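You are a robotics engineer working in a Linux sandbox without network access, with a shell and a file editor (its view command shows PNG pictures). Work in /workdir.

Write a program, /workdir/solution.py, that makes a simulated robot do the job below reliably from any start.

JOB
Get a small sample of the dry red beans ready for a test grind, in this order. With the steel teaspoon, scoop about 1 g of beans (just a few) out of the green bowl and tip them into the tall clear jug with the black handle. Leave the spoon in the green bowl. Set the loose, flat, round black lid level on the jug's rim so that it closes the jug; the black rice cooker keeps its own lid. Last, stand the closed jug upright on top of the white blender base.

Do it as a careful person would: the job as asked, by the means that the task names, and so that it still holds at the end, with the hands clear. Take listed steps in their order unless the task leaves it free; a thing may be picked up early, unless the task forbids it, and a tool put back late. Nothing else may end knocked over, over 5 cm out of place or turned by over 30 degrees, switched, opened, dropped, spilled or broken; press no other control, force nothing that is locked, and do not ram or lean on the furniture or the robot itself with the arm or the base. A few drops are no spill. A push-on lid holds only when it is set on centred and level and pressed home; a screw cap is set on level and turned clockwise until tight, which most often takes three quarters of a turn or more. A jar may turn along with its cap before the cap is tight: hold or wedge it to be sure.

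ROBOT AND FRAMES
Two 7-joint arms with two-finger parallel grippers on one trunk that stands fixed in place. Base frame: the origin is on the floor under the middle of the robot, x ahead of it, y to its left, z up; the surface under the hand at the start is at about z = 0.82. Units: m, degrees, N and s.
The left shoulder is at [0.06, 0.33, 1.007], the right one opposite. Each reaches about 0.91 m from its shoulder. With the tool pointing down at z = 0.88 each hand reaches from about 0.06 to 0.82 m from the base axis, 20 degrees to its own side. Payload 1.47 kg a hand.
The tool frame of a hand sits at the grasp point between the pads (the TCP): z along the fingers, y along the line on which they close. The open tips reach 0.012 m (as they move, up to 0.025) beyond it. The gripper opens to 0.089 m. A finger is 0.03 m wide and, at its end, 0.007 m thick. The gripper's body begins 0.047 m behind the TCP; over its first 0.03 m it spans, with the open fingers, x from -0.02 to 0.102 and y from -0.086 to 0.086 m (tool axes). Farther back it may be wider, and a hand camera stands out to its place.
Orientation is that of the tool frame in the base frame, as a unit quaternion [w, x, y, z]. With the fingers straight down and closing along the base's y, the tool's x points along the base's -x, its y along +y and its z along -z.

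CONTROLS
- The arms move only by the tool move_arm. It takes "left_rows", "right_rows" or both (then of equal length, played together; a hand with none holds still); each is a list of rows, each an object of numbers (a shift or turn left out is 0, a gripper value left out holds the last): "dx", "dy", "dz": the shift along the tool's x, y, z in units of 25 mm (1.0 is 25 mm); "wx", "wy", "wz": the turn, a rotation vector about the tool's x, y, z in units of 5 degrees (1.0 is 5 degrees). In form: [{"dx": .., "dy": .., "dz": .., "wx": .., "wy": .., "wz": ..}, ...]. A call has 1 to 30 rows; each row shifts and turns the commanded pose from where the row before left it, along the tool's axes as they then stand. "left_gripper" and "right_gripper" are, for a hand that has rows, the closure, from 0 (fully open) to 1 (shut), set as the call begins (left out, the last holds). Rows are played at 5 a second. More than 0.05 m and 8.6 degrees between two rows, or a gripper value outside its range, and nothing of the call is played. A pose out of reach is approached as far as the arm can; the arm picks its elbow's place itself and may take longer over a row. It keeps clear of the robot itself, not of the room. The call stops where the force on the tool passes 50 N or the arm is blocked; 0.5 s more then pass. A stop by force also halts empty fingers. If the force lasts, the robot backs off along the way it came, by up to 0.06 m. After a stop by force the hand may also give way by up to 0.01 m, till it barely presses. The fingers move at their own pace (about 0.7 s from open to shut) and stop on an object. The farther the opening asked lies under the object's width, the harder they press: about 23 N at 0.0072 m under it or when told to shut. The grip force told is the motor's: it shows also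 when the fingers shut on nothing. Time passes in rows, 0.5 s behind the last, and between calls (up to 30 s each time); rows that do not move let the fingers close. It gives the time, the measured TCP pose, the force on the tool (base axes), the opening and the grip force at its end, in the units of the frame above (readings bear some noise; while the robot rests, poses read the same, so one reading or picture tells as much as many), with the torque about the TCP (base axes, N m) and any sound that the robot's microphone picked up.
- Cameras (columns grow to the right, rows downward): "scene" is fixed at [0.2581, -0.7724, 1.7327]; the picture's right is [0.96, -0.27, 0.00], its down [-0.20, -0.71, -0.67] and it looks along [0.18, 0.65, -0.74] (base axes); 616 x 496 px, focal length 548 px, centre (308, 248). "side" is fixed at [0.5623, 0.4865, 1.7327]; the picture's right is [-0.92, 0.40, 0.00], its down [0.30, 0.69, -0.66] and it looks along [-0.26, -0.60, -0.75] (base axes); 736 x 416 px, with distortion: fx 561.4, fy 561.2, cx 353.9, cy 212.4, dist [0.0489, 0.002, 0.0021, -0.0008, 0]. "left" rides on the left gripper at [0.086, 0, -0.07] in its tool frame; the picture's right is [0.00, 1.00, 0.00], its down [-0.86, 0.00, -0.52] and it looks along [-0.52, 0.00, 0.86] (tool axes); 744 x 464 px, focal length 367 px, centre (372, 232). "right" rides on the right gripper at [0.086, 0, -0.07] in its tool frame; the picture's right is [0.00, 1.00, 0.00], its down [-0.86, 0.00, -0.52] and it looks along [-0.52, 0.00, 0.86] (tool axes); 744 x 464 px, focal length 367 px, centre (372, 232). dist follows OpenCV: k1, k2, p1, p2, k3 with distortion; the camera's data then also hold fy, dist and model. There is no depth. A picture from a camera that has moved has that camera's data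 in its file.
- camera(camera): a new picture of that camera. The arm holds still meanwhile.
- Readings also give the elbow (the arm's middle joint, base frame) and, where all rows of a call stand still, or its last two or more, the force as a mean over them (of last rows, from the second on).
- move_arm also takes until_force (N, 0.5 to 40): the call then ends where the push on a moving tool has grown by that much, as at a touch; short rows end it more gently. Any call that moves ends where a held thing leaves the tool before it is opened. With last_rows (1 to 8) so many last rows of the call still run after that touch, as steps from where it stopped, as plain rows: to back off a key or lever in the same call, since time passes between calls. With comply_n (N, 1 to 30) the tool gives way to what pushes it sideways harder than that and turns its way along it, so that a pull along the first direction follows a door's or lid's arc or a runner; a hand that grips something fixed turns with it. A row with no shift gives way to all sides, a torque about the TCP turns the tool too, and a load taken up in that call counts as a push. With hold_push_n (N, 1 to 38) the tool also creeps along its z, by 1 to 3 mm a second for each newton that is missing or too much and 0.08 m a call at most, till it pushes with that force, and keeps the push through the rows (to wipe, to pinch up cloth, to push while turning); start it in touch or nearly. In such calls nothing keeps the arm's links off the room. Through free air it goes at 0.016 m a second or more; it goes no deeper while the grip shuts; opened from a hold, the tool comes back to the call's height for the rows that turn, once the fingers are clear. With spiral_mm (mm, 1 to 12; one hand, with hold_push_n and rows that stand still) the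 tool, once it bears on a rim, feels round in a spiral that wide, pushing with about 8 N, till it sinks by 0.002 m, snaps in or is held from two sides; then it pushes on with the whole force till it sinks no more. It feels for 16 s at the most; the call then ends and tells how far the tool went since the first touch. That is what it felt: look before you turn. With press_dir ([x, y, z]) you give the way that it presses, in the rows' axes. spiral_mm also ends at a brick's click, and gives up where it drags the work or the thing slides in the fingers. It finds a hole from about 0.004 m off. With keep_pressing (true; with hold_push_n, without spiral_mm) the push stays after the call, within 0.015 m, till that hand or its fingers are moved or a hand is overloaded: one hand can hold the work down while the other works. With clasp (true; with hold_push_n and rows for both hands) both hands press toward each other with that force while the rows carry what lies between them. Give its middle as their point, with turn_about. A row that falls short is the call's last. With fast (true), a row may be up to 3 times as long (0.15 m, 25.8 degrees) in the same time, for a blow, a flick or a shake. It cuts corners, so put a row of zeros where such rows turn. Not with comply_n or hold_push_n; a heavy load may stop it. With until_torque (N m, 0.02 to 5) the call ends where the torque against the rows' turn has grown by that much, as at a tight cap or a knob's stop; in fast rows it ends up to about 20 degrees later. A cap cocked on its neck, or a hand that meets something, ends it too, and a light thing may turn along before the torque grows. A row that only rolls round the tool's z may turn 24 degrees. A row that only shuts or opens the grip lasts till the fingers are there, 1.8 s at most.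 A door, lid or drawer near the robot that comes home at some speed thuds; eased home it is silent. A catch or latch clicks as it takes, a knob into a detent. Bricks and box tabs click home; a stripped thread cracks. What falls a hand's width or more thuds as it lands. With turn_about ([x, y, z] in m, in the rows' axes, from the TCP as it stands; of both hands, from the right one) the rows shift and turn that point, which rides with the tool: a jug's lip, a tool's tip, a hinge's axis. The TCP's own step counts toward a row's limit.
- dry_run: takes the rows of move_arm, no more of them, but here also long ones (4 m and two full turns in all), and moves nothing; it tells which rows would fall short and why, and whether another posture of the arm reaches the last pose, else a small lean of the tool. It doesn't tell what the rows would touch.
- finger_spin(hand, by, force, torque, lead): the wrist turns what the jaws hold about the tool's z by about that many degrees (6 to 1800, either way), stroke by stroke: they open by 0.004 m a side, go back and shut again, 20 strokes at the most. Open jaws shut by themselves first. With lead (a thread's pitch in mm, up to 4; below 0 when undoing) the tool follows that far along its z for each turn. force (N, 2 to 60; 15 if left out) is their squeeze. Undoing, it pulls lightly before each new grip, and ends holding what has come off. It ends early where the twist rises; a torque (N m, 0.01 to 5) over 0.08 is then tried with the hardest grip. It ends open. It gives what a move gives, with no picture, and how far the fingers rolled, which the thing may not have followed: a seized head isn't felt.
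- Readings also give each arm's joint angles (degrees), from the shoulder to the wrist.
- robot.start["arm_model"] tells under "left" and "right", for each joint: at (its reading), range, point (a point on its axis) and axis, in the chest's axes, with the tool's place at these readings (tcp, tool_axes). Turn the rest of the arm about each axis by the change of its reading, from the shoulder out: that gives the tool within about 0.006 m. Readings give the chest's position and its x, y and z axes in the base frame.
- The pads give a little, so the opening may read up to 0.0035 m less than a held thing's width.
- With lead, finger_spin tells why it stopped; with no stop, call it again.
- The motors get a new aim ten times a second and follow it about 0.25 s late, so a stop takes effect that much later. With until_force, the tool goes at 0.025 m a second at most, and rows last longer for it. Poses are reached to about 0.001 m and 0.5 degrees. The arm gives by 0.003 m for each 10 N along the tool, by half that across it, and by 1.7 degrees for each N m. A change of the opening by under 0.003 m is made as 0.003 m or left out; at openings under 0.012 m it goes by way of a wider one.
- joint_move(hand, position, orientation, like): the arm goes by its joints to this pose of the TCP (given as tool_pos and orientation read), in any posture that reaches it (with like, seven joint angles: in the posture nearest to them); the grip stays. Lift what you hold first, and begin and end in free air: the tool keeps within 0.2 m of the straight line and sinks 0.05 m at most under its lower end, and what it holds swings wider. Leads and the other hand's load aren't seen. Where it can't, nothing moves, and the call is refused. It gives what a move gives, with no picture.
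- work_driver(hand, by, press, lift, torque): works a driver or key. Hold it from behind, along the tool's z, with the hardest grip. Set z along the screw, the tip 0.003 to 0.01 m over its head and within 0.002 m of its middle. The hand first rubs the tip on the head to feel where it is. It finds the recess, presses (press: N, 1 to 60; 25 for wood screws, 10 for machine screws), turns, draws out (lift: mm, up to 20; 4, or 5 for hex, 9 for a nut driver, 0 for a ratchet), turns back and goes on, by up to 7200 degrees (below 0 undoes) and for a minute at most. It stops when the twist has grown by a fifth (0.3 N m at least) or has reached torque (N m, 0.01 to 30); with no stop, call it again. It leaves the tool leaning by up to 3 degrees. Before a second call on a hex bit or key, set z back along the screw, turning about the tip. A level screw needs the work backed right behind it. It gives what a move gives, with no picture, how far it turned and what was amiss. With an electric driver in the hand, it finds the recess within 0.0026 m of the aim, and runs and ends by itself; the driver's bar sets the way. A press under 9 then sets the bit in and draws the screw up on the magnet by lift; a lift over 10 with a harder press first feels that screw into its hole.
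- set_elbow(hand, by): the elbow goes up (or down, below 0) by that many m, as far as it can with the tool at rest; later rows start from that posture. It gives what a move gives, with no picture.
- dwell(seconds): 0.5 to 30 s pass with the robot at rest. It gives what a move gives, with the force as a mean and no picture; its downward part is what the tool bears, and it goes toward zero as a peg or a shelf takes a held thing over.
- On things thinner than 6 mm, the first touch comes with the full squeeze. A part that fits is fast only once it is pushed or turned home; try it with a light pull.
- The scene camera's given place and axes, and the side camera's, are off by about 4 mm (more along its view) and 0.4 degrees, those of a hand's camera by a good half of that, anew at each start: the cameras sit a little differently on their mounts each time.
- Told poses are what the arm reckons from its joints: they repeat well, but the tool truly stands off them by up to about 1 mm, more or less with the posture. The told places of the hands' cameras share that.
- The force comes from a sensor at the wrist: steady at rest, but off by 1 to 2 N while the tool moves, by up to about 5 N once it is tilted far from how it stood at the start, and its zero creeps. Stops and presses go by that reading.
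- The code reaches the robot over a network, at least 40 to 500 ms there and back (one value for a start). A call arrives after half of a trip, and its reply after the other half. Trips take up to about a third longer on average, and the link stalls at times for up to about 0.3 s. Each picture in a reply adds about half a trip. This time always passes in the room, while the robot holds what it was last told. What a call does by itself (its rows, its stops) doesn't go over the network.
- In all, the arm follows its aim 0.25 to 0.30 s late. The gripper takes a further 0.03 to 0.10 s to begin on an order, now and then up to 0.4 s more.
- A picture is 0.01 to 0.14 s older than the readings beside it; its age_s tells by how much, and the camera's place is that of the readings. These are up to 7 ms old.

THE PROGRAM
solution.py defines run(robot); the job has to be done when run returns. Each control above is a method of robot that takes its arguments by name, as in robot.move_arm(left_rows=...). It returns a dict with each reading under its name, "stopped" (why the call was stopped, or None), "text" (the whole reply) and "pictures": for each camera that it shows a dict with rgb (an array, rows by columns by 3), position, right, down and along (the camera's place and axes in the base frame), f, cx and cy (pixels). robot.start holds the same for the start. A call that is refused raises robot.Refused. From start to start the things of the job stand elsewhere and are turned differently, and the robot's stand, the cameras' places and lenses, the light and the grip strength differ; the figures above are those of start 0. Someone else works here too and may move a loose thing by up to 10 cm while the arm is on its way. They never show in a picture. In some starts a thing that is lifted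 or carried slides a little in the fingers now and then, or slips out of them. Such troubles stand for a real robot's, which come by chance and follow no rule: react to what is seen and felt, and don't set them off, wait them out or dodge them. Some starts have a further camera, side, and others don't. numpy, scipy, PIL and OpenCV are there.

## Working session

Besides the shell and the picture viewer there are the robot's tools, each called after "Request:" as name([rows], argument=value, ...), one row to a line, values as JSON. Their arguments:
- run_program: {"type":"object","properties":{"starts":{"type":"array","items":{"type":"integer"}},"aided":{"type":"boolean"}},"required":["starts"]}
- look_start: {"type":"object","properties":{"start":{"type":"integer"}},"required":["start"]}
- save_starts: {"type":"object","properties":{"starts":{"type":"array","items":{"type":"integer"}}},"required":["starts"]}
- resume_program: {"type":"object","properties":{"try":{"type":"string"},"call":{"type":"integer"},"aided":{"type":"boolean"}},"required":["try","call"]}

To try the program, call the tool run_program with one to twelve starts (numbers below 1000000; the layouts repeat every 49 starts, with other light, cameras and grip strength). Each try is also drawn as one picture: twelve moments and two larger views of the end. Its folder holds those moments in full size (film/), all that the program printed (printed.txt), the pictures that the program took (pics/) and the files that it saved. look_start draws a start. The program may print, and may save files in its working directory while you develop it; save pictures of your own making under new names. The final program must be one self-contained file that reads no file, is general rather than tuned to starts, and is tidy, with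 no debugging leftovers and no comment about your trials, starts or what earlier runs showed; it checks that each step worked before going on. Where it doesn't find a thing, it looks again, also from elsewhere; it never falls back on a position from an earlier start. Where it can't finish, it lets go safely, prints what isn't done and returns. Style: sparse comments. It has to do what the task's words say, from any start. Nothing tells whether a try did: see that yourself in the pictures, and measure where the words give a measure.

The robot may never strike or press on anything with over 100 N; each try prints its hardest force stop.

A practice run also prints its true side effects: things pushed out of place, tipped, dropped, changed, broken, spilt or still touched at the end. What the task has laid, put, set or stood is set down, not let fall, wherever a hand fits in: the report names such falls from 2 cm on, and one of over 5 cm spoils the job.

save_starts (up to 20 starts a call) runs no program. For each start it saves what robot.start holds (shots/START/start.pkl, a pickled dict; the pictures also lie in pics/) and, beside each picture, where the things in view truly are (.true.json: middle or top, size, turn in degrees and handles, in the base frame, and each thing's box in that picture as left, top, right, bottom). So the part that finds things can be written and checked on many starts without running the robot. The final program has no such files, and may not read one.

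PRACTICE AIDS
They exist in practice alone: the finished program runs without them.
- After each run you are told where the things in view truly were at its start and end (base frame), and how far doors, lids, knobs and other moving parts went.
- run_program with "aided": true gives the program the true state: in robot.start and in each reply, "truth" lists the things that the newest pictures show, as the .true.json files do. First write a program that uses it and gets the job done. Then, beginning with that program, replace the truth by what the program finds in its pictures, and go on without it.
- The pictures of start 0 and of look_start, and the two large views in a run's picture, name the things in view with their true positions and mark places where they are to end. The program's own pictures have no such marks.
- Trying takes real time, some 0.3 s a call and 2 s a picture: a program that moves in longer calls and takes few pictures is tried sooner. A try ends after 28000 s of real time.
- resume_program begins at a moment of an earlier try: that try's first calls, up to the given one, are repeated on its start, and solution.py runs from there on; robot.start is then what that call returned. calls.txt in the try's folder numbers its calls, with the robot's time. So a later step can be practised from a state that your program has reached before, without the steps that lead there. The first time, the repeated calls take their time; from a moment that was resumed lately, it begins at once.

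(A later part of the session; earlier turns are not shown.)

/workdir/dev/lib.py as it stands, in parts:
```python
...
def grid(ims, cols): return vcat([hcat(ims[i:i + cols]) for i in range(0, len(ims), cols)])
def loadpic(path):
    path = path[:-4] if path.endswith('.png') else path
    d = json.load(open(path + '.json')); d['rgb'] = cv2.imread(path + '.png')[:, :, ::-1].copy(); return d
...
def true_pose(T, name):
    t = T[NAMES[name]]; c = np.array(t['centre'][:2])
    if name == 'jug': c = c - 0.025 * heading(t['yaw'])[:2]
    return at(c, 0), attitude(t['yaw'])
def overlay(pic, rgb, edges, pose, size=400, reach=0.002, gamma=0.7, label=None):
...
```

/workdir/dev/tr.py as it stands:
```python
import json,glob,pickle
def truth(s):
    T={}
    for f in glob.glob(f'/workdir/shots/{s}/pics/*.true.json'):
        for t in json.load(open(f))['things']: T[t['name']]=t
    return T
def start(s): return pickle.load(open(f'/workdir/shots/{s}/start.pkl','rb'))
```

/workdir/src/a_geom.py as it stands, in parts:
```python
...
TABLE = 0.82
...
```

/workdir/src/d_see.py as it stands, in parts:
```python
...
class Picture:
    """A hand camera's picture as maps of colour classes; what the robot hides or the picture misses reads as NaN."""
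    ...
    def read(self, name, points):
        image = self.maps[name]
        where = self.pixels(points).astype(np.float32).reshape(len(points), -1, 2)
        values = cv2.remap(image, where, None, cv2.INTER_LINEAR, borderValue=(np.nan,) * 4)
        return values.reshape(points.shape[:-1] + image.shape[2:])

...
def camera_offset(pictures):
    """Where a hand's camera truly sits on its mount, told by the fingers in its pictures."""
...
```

```bash
cd /workdir && cat src/d_see.py dev/lib.py dev/fake.py dev/common.py; cut -c1-200 dev/log.py
```

```text
# ---------------------------------------------------------------- pictures

def ramp(value, zero, one):
    return np.clip((value - zero) / (one - zero), 0, 1)


def box(xs, ys, zs):
    return np.array([[x, y, z] for x in xs for y in ys for z in zs])


def finger_boxes(opening):
    tip, y = finger_tip(opening), opening / 2
    knuckle = box((-0.016, 0.016), (y + 0.002, y + 0.022), (tip - 0.06, tip - 0.038))
    one = [box((-0.015, 0.015), (y, y + 0.007), (tip - 0.045, tip)), box((-0.01, 0.01), (y, y + 0.0135), (tip - 0.05, tip - 0.008)),
           np.r_[knuckle, box((-0.014, 0.014), (0.01, 0.054 + 0.39 * opening), (-0.05, -0.045))]]
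    return [corners * [1, side, 1] for corners in one for side in (-1, 1)]


class Picture:
    """A hand camera's picture as maps of colour classes; what the robot hides or the picture misses reads as NaN."""

    def __init__(self, data, opening, offset=np.zeros(3), balls=()):
        self.axes = Rotation.from_matrix(np.array([data["right"], data["down"], data["along"]]).T).as_matrix()
        tool = self.axes @ CAMERA_AXES.T
        self.tool = np.array(data["position"]) - tool @ CAMERA_AT, tool
        self.eye = np.array(data["position"]) + tool @ offset
        self.f, self.centre, self.opening = data["f"], np.array([data["cx"], data["cy"]]) - 0.5, opening
        rgb = cv2.GaussianBlur(np.asarray(data["rgb"], np.float32), (0, 0), 0.7)
        self.hidden = np.zeros(rgb.shape[:2], np.uint8)
        for corners in finger_boxes(opening):
            cv2.fillConvexPoly(self.hidden, cv2.convexHull(self.pixels(self.tool[0] + corners @ tool.T).astype(np.int32)), 1)
        self.hidden = cv2.dilate(self.hidden, np.ones((5, 5), np.uint8))
        for *centre, radius in balls:
            depth = (centre - self.eye) @ self.axes[:, 2]
            if depth > radius + 0.01:
                size = self.f * radius * np.linalg.norm(centre - self.eye) / depth ** 2
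                cv2.circle(self.hidden, tuple(self.pixels(np.array(centre)).astype(int).tolist()), int(size), 1, -1)
        self.maps = self.classes(rgb)
        self.maps["finger"] = 1 - ramp(self.maps["light"], 0.3, 0.9)
        self.maps["bare"] = self.maps["rgb"].copy()
        for name in self.maps.keys() - {"finger", "bare"}:
            self.maps[name][self.hidden > 0] = np.nan

    @staticmethod
    def classes(rgb):
        r, g, b = np.moveaxis(rgb, 2, 0)
        warm, yellow = (r - g) / (r + g + 12), (g - b) / (g + b + 12)
        wood = (warm > 0.15) & (yellow > 0.05)
        scale = float(np.clip(np.median(r[wood]), 85, 200)) if wood.mean() > 0.05 else 120.0
        light, chroma = rgb.max(2) / scale, np.maximum(np.abs(warm), 0.7 * np.abs(yellow))
        grey = ramp(chroma, 0.19, 0.08)
        return {"rgb": rgb / scale, "light": light, "grey": grey, "pale": (b + 0.5 * g) / scale,
                "black": ramp(np.ptp(rgb, axis=2) / scale, 0.22, 0.11) * ramp(light, 1.0, 0.6),
                "white": ramp(chroma, 0.13, 0.07) * ramp(light, 0.55, 0.85),
                "green": ramp((g - np.maximum(r, b)) / (g + 20), 0.03, 0.13),
                "yellow": ramp(yellow, 0.1, 0.2) * ramp(np.abs(warm - 0.03), 0.14, 0.09) * ramp(light, 0.3, 0.5),
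                "blue": ramp((b - r) / (b + r + 20), 0.08, 0.2) * ramp((b - g) / (b + g + 20), 0, 0.05),
                "red": ramp(warm, 0.36, 0.44) * ramp(light, 0.4, 0.6)}

    def pixels(self, points):
        c = (points - self.eye) @ self.axes
        return np.where(c[..., 2:] > 0.005, self.centre + self.f * c[..., :2] / np.maximum(c[..., 2:], 0.005), -9e3).clip(-9e3, 9e3)

    def read(self, name, points):
        image = self.maps[name]
        where = self.pixels(points).astype(np.float32).reshape(len(points), -1, 2)
        values = cv2.remap(image, where, None, cv2.INTER_LINEAR, borderValue=(np.nan,) * 4)
        return values.reshape(points.shape[:-1] + image.shape[2:])

    def edges(self, kind, points, normals, reach):
        """For each point: how far along its normal the edge of that kind lies, and how clear it is (NaN: out of sight)."""
        pixel = (np.linalg.norm(points - self.eye, axis=1) / self.f)[:, None]
        spread = np.linspace(-1, 1, 41)
        offsets = spread * (reach + 1.5 * pixel)
        look = lambda name, shift: self.read(name, points[:, None] + (offsets + shift)[..., None] * normals[:, None])
        if kind == "ridge":
            wide = 0.0022 + 1.5 * pixel
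            clear = response = (look("pale", 0) - np.maximum(look("pale", -wide), look("pale", wide))) / 0.12
        else:
            colours = "bare" if kind == "finger" else "rgb"
            jump = np.abs(look(colours, -pixel) - look(colours, pixel)).sum(2)
            clear = (look(kind, -2.2 * pixel) - look(kind, 2.2 * pixel)) * (5 if kind == "light" else 1.5) * ramp(jump, 0.03, 0.15)
            response = np.clip(clear, 0, 0.7) * np.sqrt(jump)
        response = np.nan_to_num(response).clip(0) * (1 - 0.4 * spread ** 2)
        rows, best = np.arange(len(points)), response.argmax(1)
        near = np.abs(offsets - offsets[rows, best, None]) <= np.maximum(1.2 * pixel, 0.06 * reach)
        weight = near * (response - 0.6 * response.max(1, keepdims=True)).clip(0) + 1e-9
        found = np.nan_to_num(clear[rows, best]).clip(0, 1)
        return (weight * offsets).sum(1) / weight.sum(1), np.where(np.isnan(clear[:, 20]), np.nan, found)


# ---------------------------------------------------------------- shapes: edges to expect, in a thing's own frame

def along_curve(points, tangents, eye):
    normals = np.cross(points - eye, tangents)
    return points, normals / np.linalg.norm(normals, axis=1, keepdims=True)


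def outline(profile, eye, count=60):
    """Silhouette of a round body given by rings of (radius, height)."""
    out = heading(np.arange(count) * 360.0 / count)
    radius, height = np.array(profile).T
    ring = np.argmax((radius - (out @ eye)[:, None]) / np.maximum(eye[2] - height, 1e-4), 1)
    return along_curve(radius[ring, None] * out + height[ring, None] * UP, np.cross(UP, out), eye)


def resampled(corners, count):
    corners = np.array(corners, float)
    length = np.r_[0, np.cumsum(np.linalg.norm(np.diff(corners, axis=0), axis=1))]
    points = np.stack([np.interp(np.linspace(0, length[-1], count + 1), length, c) for c in corners.T], 1)
    steps = np.diff(points, axis=0)
    return points[:-1] + steps / 2, steps / np.linalg.norm(steps, axis=1, keepdims=True)


def handle_edges(eye):
    middle, tangents = resampled([(r, 0, z) for r, z in HANDLE_LINE], 30)
    rays = (middle - eye) / np.linalg.norm(middle - eye, axis=1, keepdims=True)
    middle, across = along_curve(middle, tangents, eye)
    use = np.abs(np.sum(rays * tangents, 1)) < 0.95
    normals = np.r_[across[use], -across[use]]
    return np.tile(middle[use], (2, 1)) + HANDLE_BAR * normals, normals


def spoon_edges(eye):
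    x, half, z = np.array(SPOON_SHAPE).T
    return [("grey", *along_curve(*resampled(np.r_[np.c_[x, -half, z], np.c_[x, half, z][::-1], [[x[0], -half[0], z[0]]]], 110), eye))]


def finger_edges(opening, eye):
    tip, y = finger_tip(opening), opening / 2
    lines = [[(0.015, y + 0.007, tip - 0.03), (0.015, y + 0.007, tip - 0.004)], [(0.0143, y + 0.006, tip - 0.0007), (0.0143, y + 0.003, tip - 0.0007)],
             [(0.011, y, tip), (-0.011, y, tip)], [(-0.015, y, tip - 0.004), (-0.015, y, tip - 0.03)]]
    points, tangents = map(np.concatenate, zip(*[resampled(line, count) for line, count in zip(lines, (12, 5, 12, 12))]))
    mirror = np.array([1, -1, 1])
    return [("finger", *along_curve(np.r_[points, points * mirror], np.r_[tangents, -tangents * mirror], eye))]


def jug_edges(eye, closed=False, handle=True):
    edges = [("grey", *outline([(0.053, 0.0), (0.053, 0.03)], eye, 24))]
    if closed:
        edges += [("black", *outline([(r, z + LID_SEAT) for r, z in LID_SHAPE], eye))]
    else:
        edges += [("ridge", *outline([(0.0665, JUG_H)], eye, 72)), ("light", *outline([CONE], eye, 24))]
    return edges + [("black", *handle_edges(eye))] * handle


EDGES = {"bowl": lambda eye: [("green", *outline(BOWL_SHAPE, eye))],
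         "lid": lambda eye: [("black", *outline(LID_SHAPE, eye))],
         "base": lambda eye: [("white", *outline(BASE_SHAPE, eye, 48)), ("black", *outline([DRIVE], eye, 24))],
         "spoon": spoon_edges, "jug": jug_edges, "closed jug": lambda eye: jug_edges(eye, True)}

SLIDES = (0.03, 0.03, 0, 0, 0, 0)
SLIDES_AND_TURNS = (0.03, 0.03, 0, 0, 0, 0.3)


def fit(edges, pose, pictures, freedom=SLIDES, reaches=(0.012, 0.007, 0.004, 0.002, 0.001), blocked=None):
    """Move a shape onto its edges in the pictures. Freedom: how far it may shift and turn, in its own axes.

    Returns the pose, the share of its edges in sight that were found, and the share in sight in the best picture.
    """
    (p, r), freedom, moved = pose, np.array(freedom, float), np.zeros(6)
    for reach in reaches:
        rows, in_sight = [], 0.0
        for picture in pictures:
            seen = []
            for kind, points, normals in edges(r.T @ (picture.eye - p)):
                world = p + points @ r.T
                miss, clear = picture.edges(kind, world, normals @ r.T, reach)
                if blocked:
                    clear[blocked(world, picture.eye)] = np.nan
                noise = 0.0003 + 0.0035 * np.linalg.norm(world - picture.eye, axis=1)
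                seen.append(np.c_[normals, np.cross(points, normals), miss, clear, noise])
            seen = np.concatenate(seen)
            rows.append(seen[~np.isnan(seen[:, 7])])
            in_sight = max(in_sight, len(rows[-1]) / len(seen))
        rows = np.concatenate(rows)
        if len(rows) < 8:
            return (p, r), 0.0, 0.0
        slope, (miss, clear, noise), step = rows[:, :6] * freedom, rows[:, 6:].T, np.zeros(6)
        for scale in (1.0, 0.5, 0.25, 0.25):
            weight = 0.2 * clear / (1 + ((miss - slope @ step) / (scale * reach + 0.5 * noise)) ** 2) ** 2 / noise ** 2
            step = np.linalg.solve(slope.T * weight @ slope + np.eye(6), slope.T * weight @ miss - moved)
        moved += step
        p, r = p + r @ (freedom * step)[:3], r @ Rotation.from_rotvec((freedom * step)[3:]).as_matrix()
    found = (clear > 0.3) & (np.abs(miss - slope @ step) < 0.0004 + noise)
    return (p, r), float(np.average(found, weights=1 / noise)), in_sight


def camera_offset(pictures):
    """Where a hand's camera truly sits on its mount, told by the fingers in its pictures."""
    offsets, weights = [np.zeros(3)], [1e-4]
    for picture in pictures:
        (p, r), found, _ = fit(lambda eye: finger_edges(picture.opening, eye), picture.tool, [picture],
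                               (0.003, 0.003, 0.003, 0, 0, 0), (0.006, 0.003, 0.0015, 0.0005, 0.0003))
        offsets.append(r.T @ (picture.tool[0] - p))
        weights.append(found ** 4)
    return np.average(offsets, 0, weights)


import sys, os, glob, json, pickle, time, warnings
os.chdir('/workdir')
for _f in sorted(glob.glob('/workdir/src/*.py')): exec(compile(open(_f).read(), _f, 'exec'))
sys.path.insert(0, '/workdir/dev')
from tr import truth, start
np.set_printoptions(precision=4, suppress=True, linewidth=170)
def hcat(ims):
    h = max(i.shape[0] for i in ims); return np.hstack([np.pad(i, ((0, h - i.shape[0]), (0, 3), (0, 0))) for i in ims])
def vcat(ims):
    w = max(i.shape[1] for i in ims); return np.vstack([np.pad(i, ((0, 3), (0, w - i.shape[1]), (0, 0))) for i in ims])
def grid(ims, cols): return vcat([hcat(ims[i:i + cols]) for i in range(0, len(ims), cols)])
def loadpic(path):
    path = path[:-4] if path.endswith('.png') else path
    d = json.load(open(path + '.json')); d['rgb'] = cv2.imread(path + '.png')[:, :, ::-1].copy(); return d
NAMES = {'bowl': 'plastic bowl', 'lid': 'blender lid', 'base': 'blender', 'spoon': 'teaspoon', 'jug': 'blender jug'}
def true_pose(T, name):
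    t = T[NAMES[name]]; c = np.array(t['centre'][:2])
    if name == 'jug': c = c - 0.025 * heading(t['yaw'])[:2]
    return at(c, 0), attitude(t['yaw'])
def overlay(pic, rgb, edges, pose, size=400, reach=0.002, gamma=0.7, label=None):
    p, r = pose; G = edges(r.T @ (pic.eye - p))
    uv = np.concatenate([pic.pixels(p + P @ r.T) for _, P, _ in G]); uv = uv[(uv[:, 0] > -50) & (uv[:, 0] < 800) & (uv[:, 1] > -50) & (uv[:, 1] < 520)]
    if not len(uv): return np.zeros((size, size, 3), np.uint8)
    c = (uv.max(0) + uv.min(0)) / 2; h = np.ptp(uv, axis=0).max() / 2 * 1.1 + 4; S = size / 2 / h
    M = np.array([[S, 0, size / 2 - S * c[0]], [0, S, size / 2 - S * c[1]]])
    im = cv2.warpAffine((255 * (rgb[:, :, ::-1] / 255.) ** gamma).astype(np.uint8), M, (size, size), flags=cv2.INTER_CUBIC)
    for k, P, N in G:
        W = p + P @ r.T; m, cl = pic.edges(k, W, N @ r.T, reach)
        for u, c_ in zip(pic.pixels(W) @ M[:, :2].T + M[:, 2], cl):
            cv2.circle(im, tuple(np.round(u).astype(int).tolist()), 1, (255, 128, 0) if np.isnan(c_) else (0, 255, 255) if c_ > 0.3 else (255, 0, 255), -1)
    if label: cv2.putText(im, label, (3, 13), 0, 0.42, (255, 255, 255), 1)
    return im
import sys,time; sys.path.insert(0,'/workdir/dev')
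from tr import *
class Fake:
    class Refused(Exception): pass
    def __init__(s,n):
        s.start=start(n); s.start['truth']=list(truth(n).values()); s.st=dict(s.start); s.st['text']=''
        s.ch={h:Chain(s.start['arm_model'][h],np.array(s.start['chest position'])) for h in HANDS}
        s.t=0
    def set(s,h,q):
        p,R,_,_=s.ch[h].forward(q[None]); x,y,z,w=Rotation.from_matrix(R[0]).as_quat()
        s.st=dict(s.st); s.st.update({h+'_tool_pos':p[0].tolist(),h+'_orientation':[w,x,y,z],h+'_joint angles':np.degrees(q).tolist(),'time':s.t}); return s.st
    def joint_move(s,hand,like,**k):
        s.t+=1+np.abs(np.array(like)-s.st[hand+'_joint angles']).max()/50
        return s.set(hand,np.radians(like))
    def move_arm(s,**k):
        for h in HANDS:
            if h+'_gripper' in k: s.st[h+'_gripper_width']=0.089*(1-k[h+'_gripper'])
            if h+'_rows' in k:
                s.t+=0.8+0.2*len(k[h+'_rows'])
                q=np.radians(s.st[h+'_joint angles'])[None]; p,R,_,_=s.ch[h].forward(q); p=p[0];R=R[0]
                for r in k[h+'_rows']:
                    p=p+R@np.array([r.get(a,0) for a in('dx','dy','dz')])*.025; R=R@Rotation.from_rotvec(np.array([r.get(a,0) for a in('wx','wy','wz')])*5,degrees=True).as_matrix()
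                    q,_=s.ch[h].solve(q,(p,R),5)
                s.set(h,q[0])
        return s.st
    def camera(s,camera): return {'pictures':{camera:s.start['pictures'].get(camera)}}
    def dwell(s,seconds): return {**s.st,'left_mean force':[0,0,0],'right_mean force':[0,0,0]}
def now(rig, name, s=0.5):
    return TRUTH(rig.call('dwell', seconds=s)).get(name)
def jug_of(j):
    return np.array(j['centre'][:2]) - 0.025 * heading(j['yaw'])[:2], j['yaw']
def cam_pose(eye, yaw, dip):
    R = pointing(yaw, 90 - dip + 31.2)
    return np.array(eye) - R @ CAMERA_AT, R
def pick_spoon(rig, hand, n, g, lean):
    rig.grip(hand, 0.02)
    sp = _TRUE[n % 49]['teaspoon']
    yaw = sp['yaw']; R = pointing(yaw, lean)
    f = lambda sp: at(sp['centre'], 0.015 * np.sin(np.radians(lean))) + (g - 0.07) * heading(yaw) - 0.025 * R[:, 2]
    p = f(sp)
    pl = rig.planner(hand, 0.025, touch=('table',))
    rig.travel(hand, [(p + 0.24 * UP, R), (p, R)], pl); rig.picture(hand)
    for h in (0.12, 0.05, 0.006):
        T = TRUTH(rig.call('dwell', seconds=0.5)); rig.things.update(truth_things(T))
        sp = T['teaspoon']; yaw = sp['yaw']; R = pointing(yaw, lean); p = f(sp)
        c = rig.planner(hand, 0.025, touch=('table',)).hand_clearance([rig.pose(hand), (p + h * UP, R)])
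        if c < 0: raise Trouble(f'blocked {c}')
        rig.go(hand, (p + h * UP, R), step=0.02)
    rig.touch(hand, -0.015 * UP, 3, step=0.002)
    w = rig.grip(hand, 0); rig.picture(hand)
    P, Q = rig.pose(hand)
    sp = now(rig, 'teaspoon')
    rel = Q.T @ (at(sp['centre'], 0) - P), Q.T @ attitude(sp['yaw'])
    rig.go(hand, raised(rig.pose(hand), 0.03), step=0.01); rig.go(hand, raised(rig.pose(hand), 0.22))
    return w, rel
import time as _time
_N = [0]
_F = open('log.txt', 'a', buffering=1)
def SAY(*a):
    print(*a, file=_F)
def LOG(rig, control, a, r):
    _N[0] += 1
    if control == 'camera':
        SAY(f'  [{_N[0]}] camera {a["camera"]}'); return
    if control == 'dry_run': return
    h = a.get('hand') or ('left' if 'left_rows' in a else 'right' if 'right_rows' in a else getattr(rig, '_h', 'left'))
    rig._h = h
    p, R = rig.pose(h)
    x = {k: v for k, v in a.items() if not k.endswith('rows') and k not in ('hand', 'position', 'orientation', 'like')}
    extra = f' like_err={np.abs(np.degrees(rig.joints(h)) - a["like"]).max():.0f}' if 'like' in a else ''
    snd = [l for l in r['text'].split('\n') if 'sound' in l or 'heard' in l]
    SAY(f'  [{_N[0]}] {r["time"]:.1f} {control[:5]} {h[0]} n={len(a.get(h + "_rows", []))} {x or ""} p={p.round(4).tolist()} z={R[:, 2].round(2).tolist()} w={rig.opening(h)}/{r[h + "_grasp_force"]} F=
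def TRUTH(r):
    t = r.get('truth') or []
    out = {}
    for x in t:
        k = x['name']
        while k in out: k += '+'
        out[k] = x
    return out
def truth_things(T):
    th = {}
    for k, t in T.items():
        c = np.array(t['centre'][:2])
        if k.startswith('plastic mug'): th[k] = [post(c - 0.0195 * heading(t['yaw'])[:2], MUG_R, MUG_H), post(c + 0.035 * heading(t['yaw'])[:2], 0.022, 0.085)]
        if k == 'plastic bowl': th['bowl'] = [post(c, BOWL_R, BOWL_H)]
        if k == 'blender jug': th['jug'] = jug_posts(c - 0.025 * heading(t['yaw'])[:2], t['yaw'])
        if k == 'blender lid': th['lid'] = [post(c, LID_R, 0.022), post(c, KNOB_R, LID_H)]
        if k == 'blender': th['base'] = [post(c, BASE_R, BASE_H), post(c, 0.125, 0.115, 0.05)]
        if k == 'rice cooker lid': th['cooker'] = [post(c, COOKER_R + 0.03, COOKER_H), post(c, 0.06, 0.25)]
    return th
_IDS = {(0.3873, 0.0579, 1.2088): 0, (0.3404, 0.193, 1.2471): 1, (0.3064, 0.244, 1.2534): 2, (0.2686, 0.1743, 1.3097): 3, (0.3065, 0.0935, 1.2973): 4, (0.3806, 0.091, 1.1838): 5, (0.3815, 0.0851, 1.20
_TRUE = {0: {'teaspoon': {'centre': [0.279, 0.057, 0.827], 'yaw': 121.0}, 'plastic bowl': {'centre': [0.39, -0.114, 0.85], 'yaw': 180.0}, 'blender jug': {'centre': [0.445, 0.026, 0.923], 'yaw': 180.0}
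def SID(robot):
    p = np.array(robot.start['left_tool_pos'])
    return _IDS[min(_IDS, key=lambda k: np.abs(np.array(k) - p).max())]
```

```bash
cd /workdir && cat dev/tr.py && cat dev/e8.py && cat dev/e5.py && ls shots/0 shots/0/pics && cat shots/0/pics/*left.true.json | head -c 2500; nproc; free -g
```

```text
import json,glob,pickle
def truth(s):
    T={}
    for f in glob.glob(f'/workdir/shots/{s}/pics/*.true.json'):
        for t in json.load(open(f))['things']: T[t['name']]=t
    return T
def start(s): return pickle.load(open(f'/workdir/shots/{s}/start.pkl','rb'))
def weigh_beans(rig, T):
    bowl = np.array(T['plastic bowl']['centre'][:2])
    rig.park('left'); rig.grip('right', 0.03)
    R = pointing(180); p = at(bowl, 0.058) + 0.066 * heading(-90)
    rig.travel('right', [(p + 0.2 * UP, R), (p, R)]); rig.picture('right')
    rig.go('right', (p + 0.08 * UP, R))
    p = at(now(rig, 'plastic bowl')['centre'], 0.06) + 0.066 * heading(-90)
    rig.go('right', (p, R), step=0.02); rig.grip('right', 0)
    rig.go('right', (p + 0.2 * UP, R), step=0.01)
    S = np.array([0.45, -0.75, 1.12]); Q = pointing(140)
    rig.go('right', (S, Q), step=0.02, degrees=4)
    a = [rig.weigh('right', 1) for _ in range(3)]
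    rig.move('right', [(S, pointing(140, -90)), (S + [0.0, 0.03, 0.01], pointing(140, -115)), (S + [0.0, 0.07, 0.01], pointing(140, -142))], degrees=6)
    rig.weigh('right', 1.5)
    rig.go('right', (S, pointing(140, -70)), (S, Q), degrees=8.4)
    print(a, [rig.weigh('right', 1) for _ in range(3)])
    rig.go('right', (p + 0.2 * UP, R), (p + 0.002 * UP, R)); rig.grip('right', 0.03)
    rig.go('right', (p + 0.1 * UP, R)); rig.grip('right', 0.089); rig.go('right', (at(bowl, 0.14), R)); rig.picture('right')
    rig.go('right', (p + 0.2 * UP, R), (np.array([0.45, -0.72, 1.05]), Q))
    for x, y in ((0.42, -0.66), (0.44, -0.76)):
        rig.move('right', [(np.array([x, y, 1.0]), pointing(140, 10)), (np.array([x, y, 0.88]), pointing(140, 20))]); rig.picture('right')
def run(robot):
    rig = Rig(robot); n = SID(robot)
    T = TRUTH(robot.start); rig.things = truth_things(T)
    if abs(T['plastic bowl']['centre'][1] + 0.114) < 0.001: return weigh_beans(rig, T)
    lean, g, mode = {8: (20, 0.072, 0), 9: (30, 0.072, 1), 24: (25, 0.078, 2), 28: (15, 0.072, 3)}[n]
    yaw = -20
    rig.park('right'); hand = 'left'
    w, rel = pick_spoon(rig, hand, n, g, lean)
    tip = rel[0] + rel[1] @ [0.069, 0, 0.0075]
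    def held(point, yaw, pitch, roll=0):
        R = attitude(yaw, pitch, roll) @ rel[1].T
        return point - R @ tip, R
    def least(x, z): return max(0, np.degrees(np.arctan2(0.061 - z, x + 0.066) + np.arcsin(0.009 / np.hypot(0.061 - z, x + 0.066))))
    def way(b, mode, yaw):
        if mode == 0: pts = [(-0.03, 0.08), (-0.03, 0.02), (-0.022, 0.0065), (0.0, 0.0065), (0.02, 0.0065), (0.033, 0.0065), (0.042, 0.012), (0.051, 0.021), (0.057, 0.032), (0.055, 0.05), (0.045, 0.085)]
        if mode == 1: pts = [(-0.012, 0.08), (-0.012, 0.02), (0.0, 0.0065), (0.02, 0.0065), (0.033, 0.0075), (0.04, 0.015), (0.044, 0.024), (0.046, 0.035), (0.046, 0.05), (0.045, 0.085)]
        if mode == 2: pts = [(-0.012, 0.08), (-0.012, 0.02), (0.0, 0.0065), (0.015, 0.0065), (0.025, 0.009), (0.03, 0.016), (0.033, 0.026), (0.036, 0.04), (0.04, 0.06), (0.045, 0.085)]
        if mode == 3: pts = [(-0.012, 0.08), (-0.012, 0.02), (0.0, 0.005), (0.02, 0.005), (0.035, 0.006), (0.045, 0.011), (0.055, 0.021), (0.061, 0.032), (0.064, 0.05), (0.055, 0.085)]
        out = [[at(b, z) + x * heading(yaw), least(x, z)] for x, z in pts]
        out[0][1] = out[1][1] = max(out[2][1], least(*pts[1]))
        return [held(p, yaw, a) for p, a in out]
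    b = T['plastic bowl']['centre']
    poses = way(b, mode, yaw)
    pl = rig.planner(hand, touch=('bowl',))
    print(w, 'clear', round(pl.hand_clearance(poses), 3))
    rig.travel(hand, [raised(poses[0], 0.13)] + poses, pl); rig.picture(hand)
    for k in range(5):
        b = now(rig, 'plastic bowl')['centre']; poses = way(b, mode, yaw)
        rig.go(hand, *poses[:2], step=0.02)
        if k == 0:
            for q in poses[2:]: rig.go(hand, q, step=0.005, degrees=2.5); rig.picture(hand)
        else:
            rig.go(hand, *poses[2:], step=0.005 if k < 3 else 0.02, degrees=2.5 if k < 3 else 8); rig.picture(hand)
        t = TRUTH(rig.call('dwell', seconds=0.5)); SAY(k, t['teaspoon']['tilt'], t['plastic bowl']['centre'], rig.opening(hand))
        rig.go(hand, held(at(b, 0.08), yaw, 20), held(at(b, 0.05) - 0.012 * heading(yaw), yaw, 70), step=0.015, degrees=6)
    print(t['teaspoon']['tilt'], t['plastic bowl']['centre'])
def now(rig, name, s=0.5):
    return TRUTH(rig.call('dwell', seconds=s)).get(name)
def jug_of(j):
    return np.array(j['centre'][:2]) - 0.025 * heading(j['yaw'])[:2], j['yaw']
def grasp_pose(jug, hy, s, psi, alpha, h, depth):
    R = pointing(hy + s * (90 + psi), 90 - alpha)
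    return at(jug, h) + HANDLE_R * heading(hy) - depth * R[:, 2], R
def run(robot):
    rig = Rig(robot); n = SID(robot)
    T = TRUTH(robot.start); rig.things = truth_things(T)
    V = {0: (25, 30, .135, .004), 49: (25, 40, .135, .004), 8: (25, 15, .135, .004), 9: (30, 45, .13, .004), 24: (25, 30, .15, .0), 42: (40, 40, .135, .004)}
    psi, alpha, h, depth = V[n]
    hand = 'right'
    rig.park('left'); rig.grip(hand, 0.03)
    jug, hy = jug_of(T['blender jug'])
    p, R = grasp_pose(jug, hy, -1, psi, alpha, h, depth)
    pl = rig.planner(hand, 0.03, touch=('jug',))
    poses = [backed((p, R), 0.07), (p, R), (p + 0.05 * UP, R)]
    print('clear', round(pl.hand_clearance(poses), 3))
    rig.travel(hand, poses, pl); rig.picture(hand)
    jug, hy = jug_of(now(rig, 'blender jug'))
    p, R = grasp_pose(jug, hy, -1, psi, alpha, h, depth)
    rig.go(hand, backed((p, R), 0.05)); rig.go(hand, (p, R), step=0.01)
    w0 = rig.weigh(hand, 1); T0 = np.array(rig.state[hand + '_ft_torque'])
    print(V[n], 'grip', rig.grip(hand, 0), rig.state[hand + '_grasp_force']); rig.picture(hand)
    rig.go(hand, (p + 0.05 * UP, R), step=0.004)
    print('weight', round(rig.weigh(hand, 1) - w0, 2), (rig.state[hand + '_ft_torque'] - T0).round(2), rig.opening(hand))
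    rig.picture(hand)
    j = now(rig, 'blender jug'); print(j['tilt'], j['foot_top_z'], j['yaw'])
    j = now(rig, 'blender jug', 4); print(j['tilt'], j['foot_top_z'], j['yaw'], rig.opening(hand)); rig.picture('scene')
    t = j['tilt']
    if t > 3:
        q = rig.pose(hand)
        rig.go(hand, (q[0], turn(np.cross(UP, heading(hy)), t) @ q[1]), degrees=2)
        j = now(rig, 'blender jug', 2); print('after roll', j['tilt'], j['foot_top_z'], rig.opening(hand), (rig.state[hand + '_ft_torque'] - T0).round(2)); rig.picture(hand)
    rig.touch(hand, -0.07 * UP, 8)
    rig.grip(hand, 0.03)
shots/0:
pics
start.pkl

shots/0/pics:
000_left.json
000_left.png
000_left.true.json
000_right.json
000_right.png
000_right.true.json
000_scene.json
000_scene.png
000_scene.true.json
000_side.json
000_side.png
000_side.true.json
{"time_s": 0.0, "things": [{"name": "teaspoon", "centre": [0.279, 0.057, 0.827], "size": [0.14, 0.029, 0.014], "yaw": 121.0, "tilt": 0, "foot_top_z": [0.82, 0.834], "handles": [[0.289, 0.04, 0.827]], "box": [314, 0, 353, 26]}, {"name": "plastic bowl", "centre": [0.39, -0.114, 0.85], "size": [0.14, 0.136, 0.061], "yaw": 180.0, "tilt": 0, "foot_top_z": [0.82, 0.881], "box": [138, 32, 275, 171]}, {"name": "blender jug", "centre": [0.445, 0.026, 0.923], "size": [0.19, 0.136, 0.205], "yaw": 180.0, "tilt": 0, "foot_top_z": [0.82, 1.025], "handles": [[0.362, 0.026, 0.947]], "box": [247, 77, 418, 311]}, {"name": "blender lid", "centre": [0.416, -0.317, 0.839], "size": [0.148, 0.144, 0.039], "yaw": -121.0, "tilt": 0, "foot_top_z": [0.82, 0.859], "handles": [[0.416, -0.317, 0.853]], "box": [0, 54, 124, 182]}, {"name": "blender", "centre": [0.685, -0.29, 0.895], "size": [0.17, 0.17, 0.15], "yaw": -23.0, "tilt": 0, "foot_top_z": [0.82, 0.97], "box": [45, 250, 207, 394]}, {"name":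 "rice cooker lid", "centre": [0.663, 0.246, 1.035], "size": [0.24, 0.236, 0.063], "yaw": -90.0, "tilt": 0, "foot_top_z": [1.003, 1.066], "handles": [[0.663, 0.246, 1.058]], "box": [432, 302, 657, 444]}, {"name": "plastic mug", "centre": [0.348, 0.242, 0.868], "size": [0.117, 0.078, 0.095], "yaw": 20.0, "tilt": 0, "foot_top_z": [0.82, 0.915], "handles": [[0.396, 0.26, 0.874]], "box": [499, 0, 621, 119]}, {"name": "rice cooker heat dial", "centre": [0.533, 0.246, 0.872], "handles": [[0.534, 0.246, 0.872]], "moves": "turns", "axis": [-1.0, 0.0, 0.0], "pivot": [0.543, 0.246, 0.872], "now": 210.0, "shut_open": [210.0, 0.0], "box": [505, 206, 534, 234]}]}2
               total        used        free      shared  buff/cache   available
Mem:               3           0           3           0           0           3
Swap:              0           0           0
```

View /workdir/start0/pics/000_scene.png

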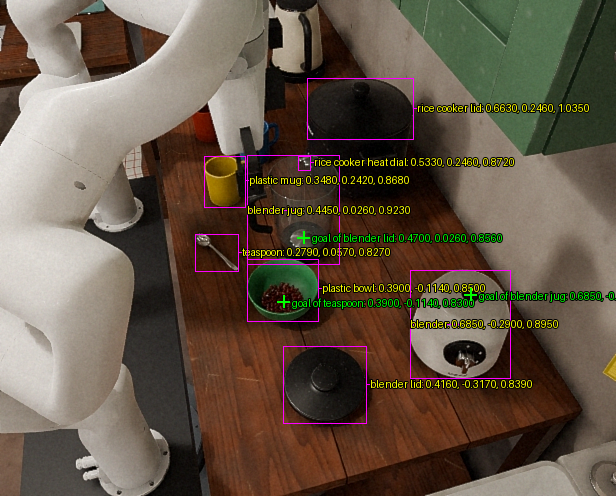

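View /workdir/shots/0/pics/000_left.png

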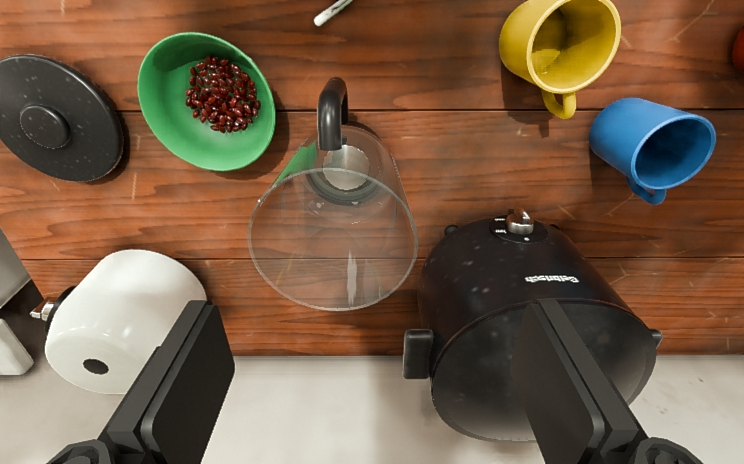

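```bash
cd /workdir && cat > tmp/t1.py <<'E'
exec(open('/workdir/dev/lib.py').read())
ims=[]
for s,h in ((0,'left'),(5,'left'),(9,'right')):
    d=loadpic(f'shots/{s}/pics/000_{h}'); T=truth(s)
    pic=Picture(d,0.0888); off=camera_offset([pic]); pic=Picture(d,0.0888,off)
    for n in ('bowl','lid','base','jug','spoon'):
        tp=true_pose(T,n)
        pose,f,sight=fit(EDGES[n],tp,[pic],SLIDES_AND_TURNS if n in('jug','spoon') else SLIDES)
        ims.append(overlay(pic,d['rgb'],EDGES[n],pose,300,label=f'{n} {f:.2f} {sight:.2f} {(1000*(pose[0]-tp[0]))[:2].round(1)}'))
cv2.imwrite('tmp/o.png',grid(ims,5))
E
python3 tmp/t1.py
```

```text
(no output)
```

View /workdir/tmp/o.png

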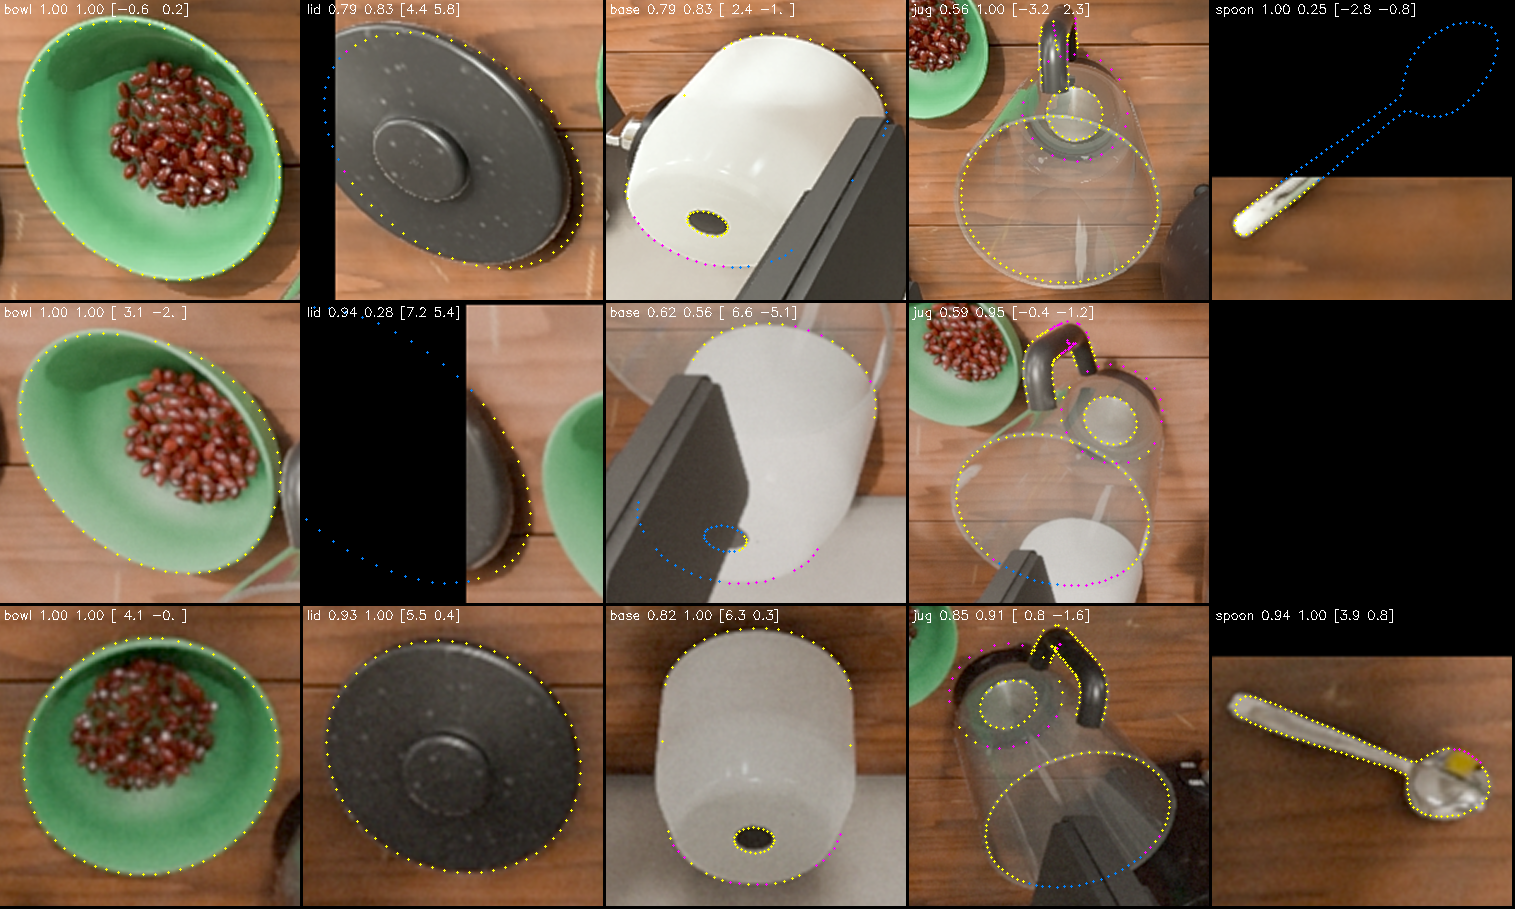

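```bash
cd /workdir && cat > tmp/t2.py <<'E'
exec(open('/workdir/dev/lib.py').read())
ims=[]
def ortho(pic,c,z,half=0.1,n=360,g=0.6):
    a=np.linspace(-half,half,n); X,Y=np.meshgrid(a,a); P=np.stack([c[0]-Y,c[1]-X,X*0+TABLE+z],-1)
    im=np.nan_to_num(pic.read('bare',P))[:,:,::-1]; return (255*np.clip(im/1.8,0,1)**g).astype(np.uint8)
for s,h in ((3,'left'),(12,'left'),(20,'right'),(33,'left')):
    d=loadpic(f'shots/{s}/pics/000_{h}'); T=truth(s)
    pic=Picture(d,0.0888)
    tp=true_pose(T,'jug'); ims.append(ortho(pic,tp[0],0.03))
for s,h in ((3,'right'),(12,'right'),(20,'right'),(33,'right')):
    d=loadpic(f'shots/{s}/pics/000_{h}'); T=truth(s)
    pic=Picture(d,0.0888)
    tp=true_pose(T,'lid'); ims.append(ortho(pic,tp[0],0.018))
cv2.imwrite('tmp/o.png',grid(ims,4))
E
python3 tmp/t2.py; ls runs/013_start8/pics | head -30
```

```text
000_left.json
000_left.png
000_right.json
000_right.png
000_scene.json
000_scene.png
000_side.json
000_side.png
005_left.json
005_left.png
016_left.json
016_left.png
```

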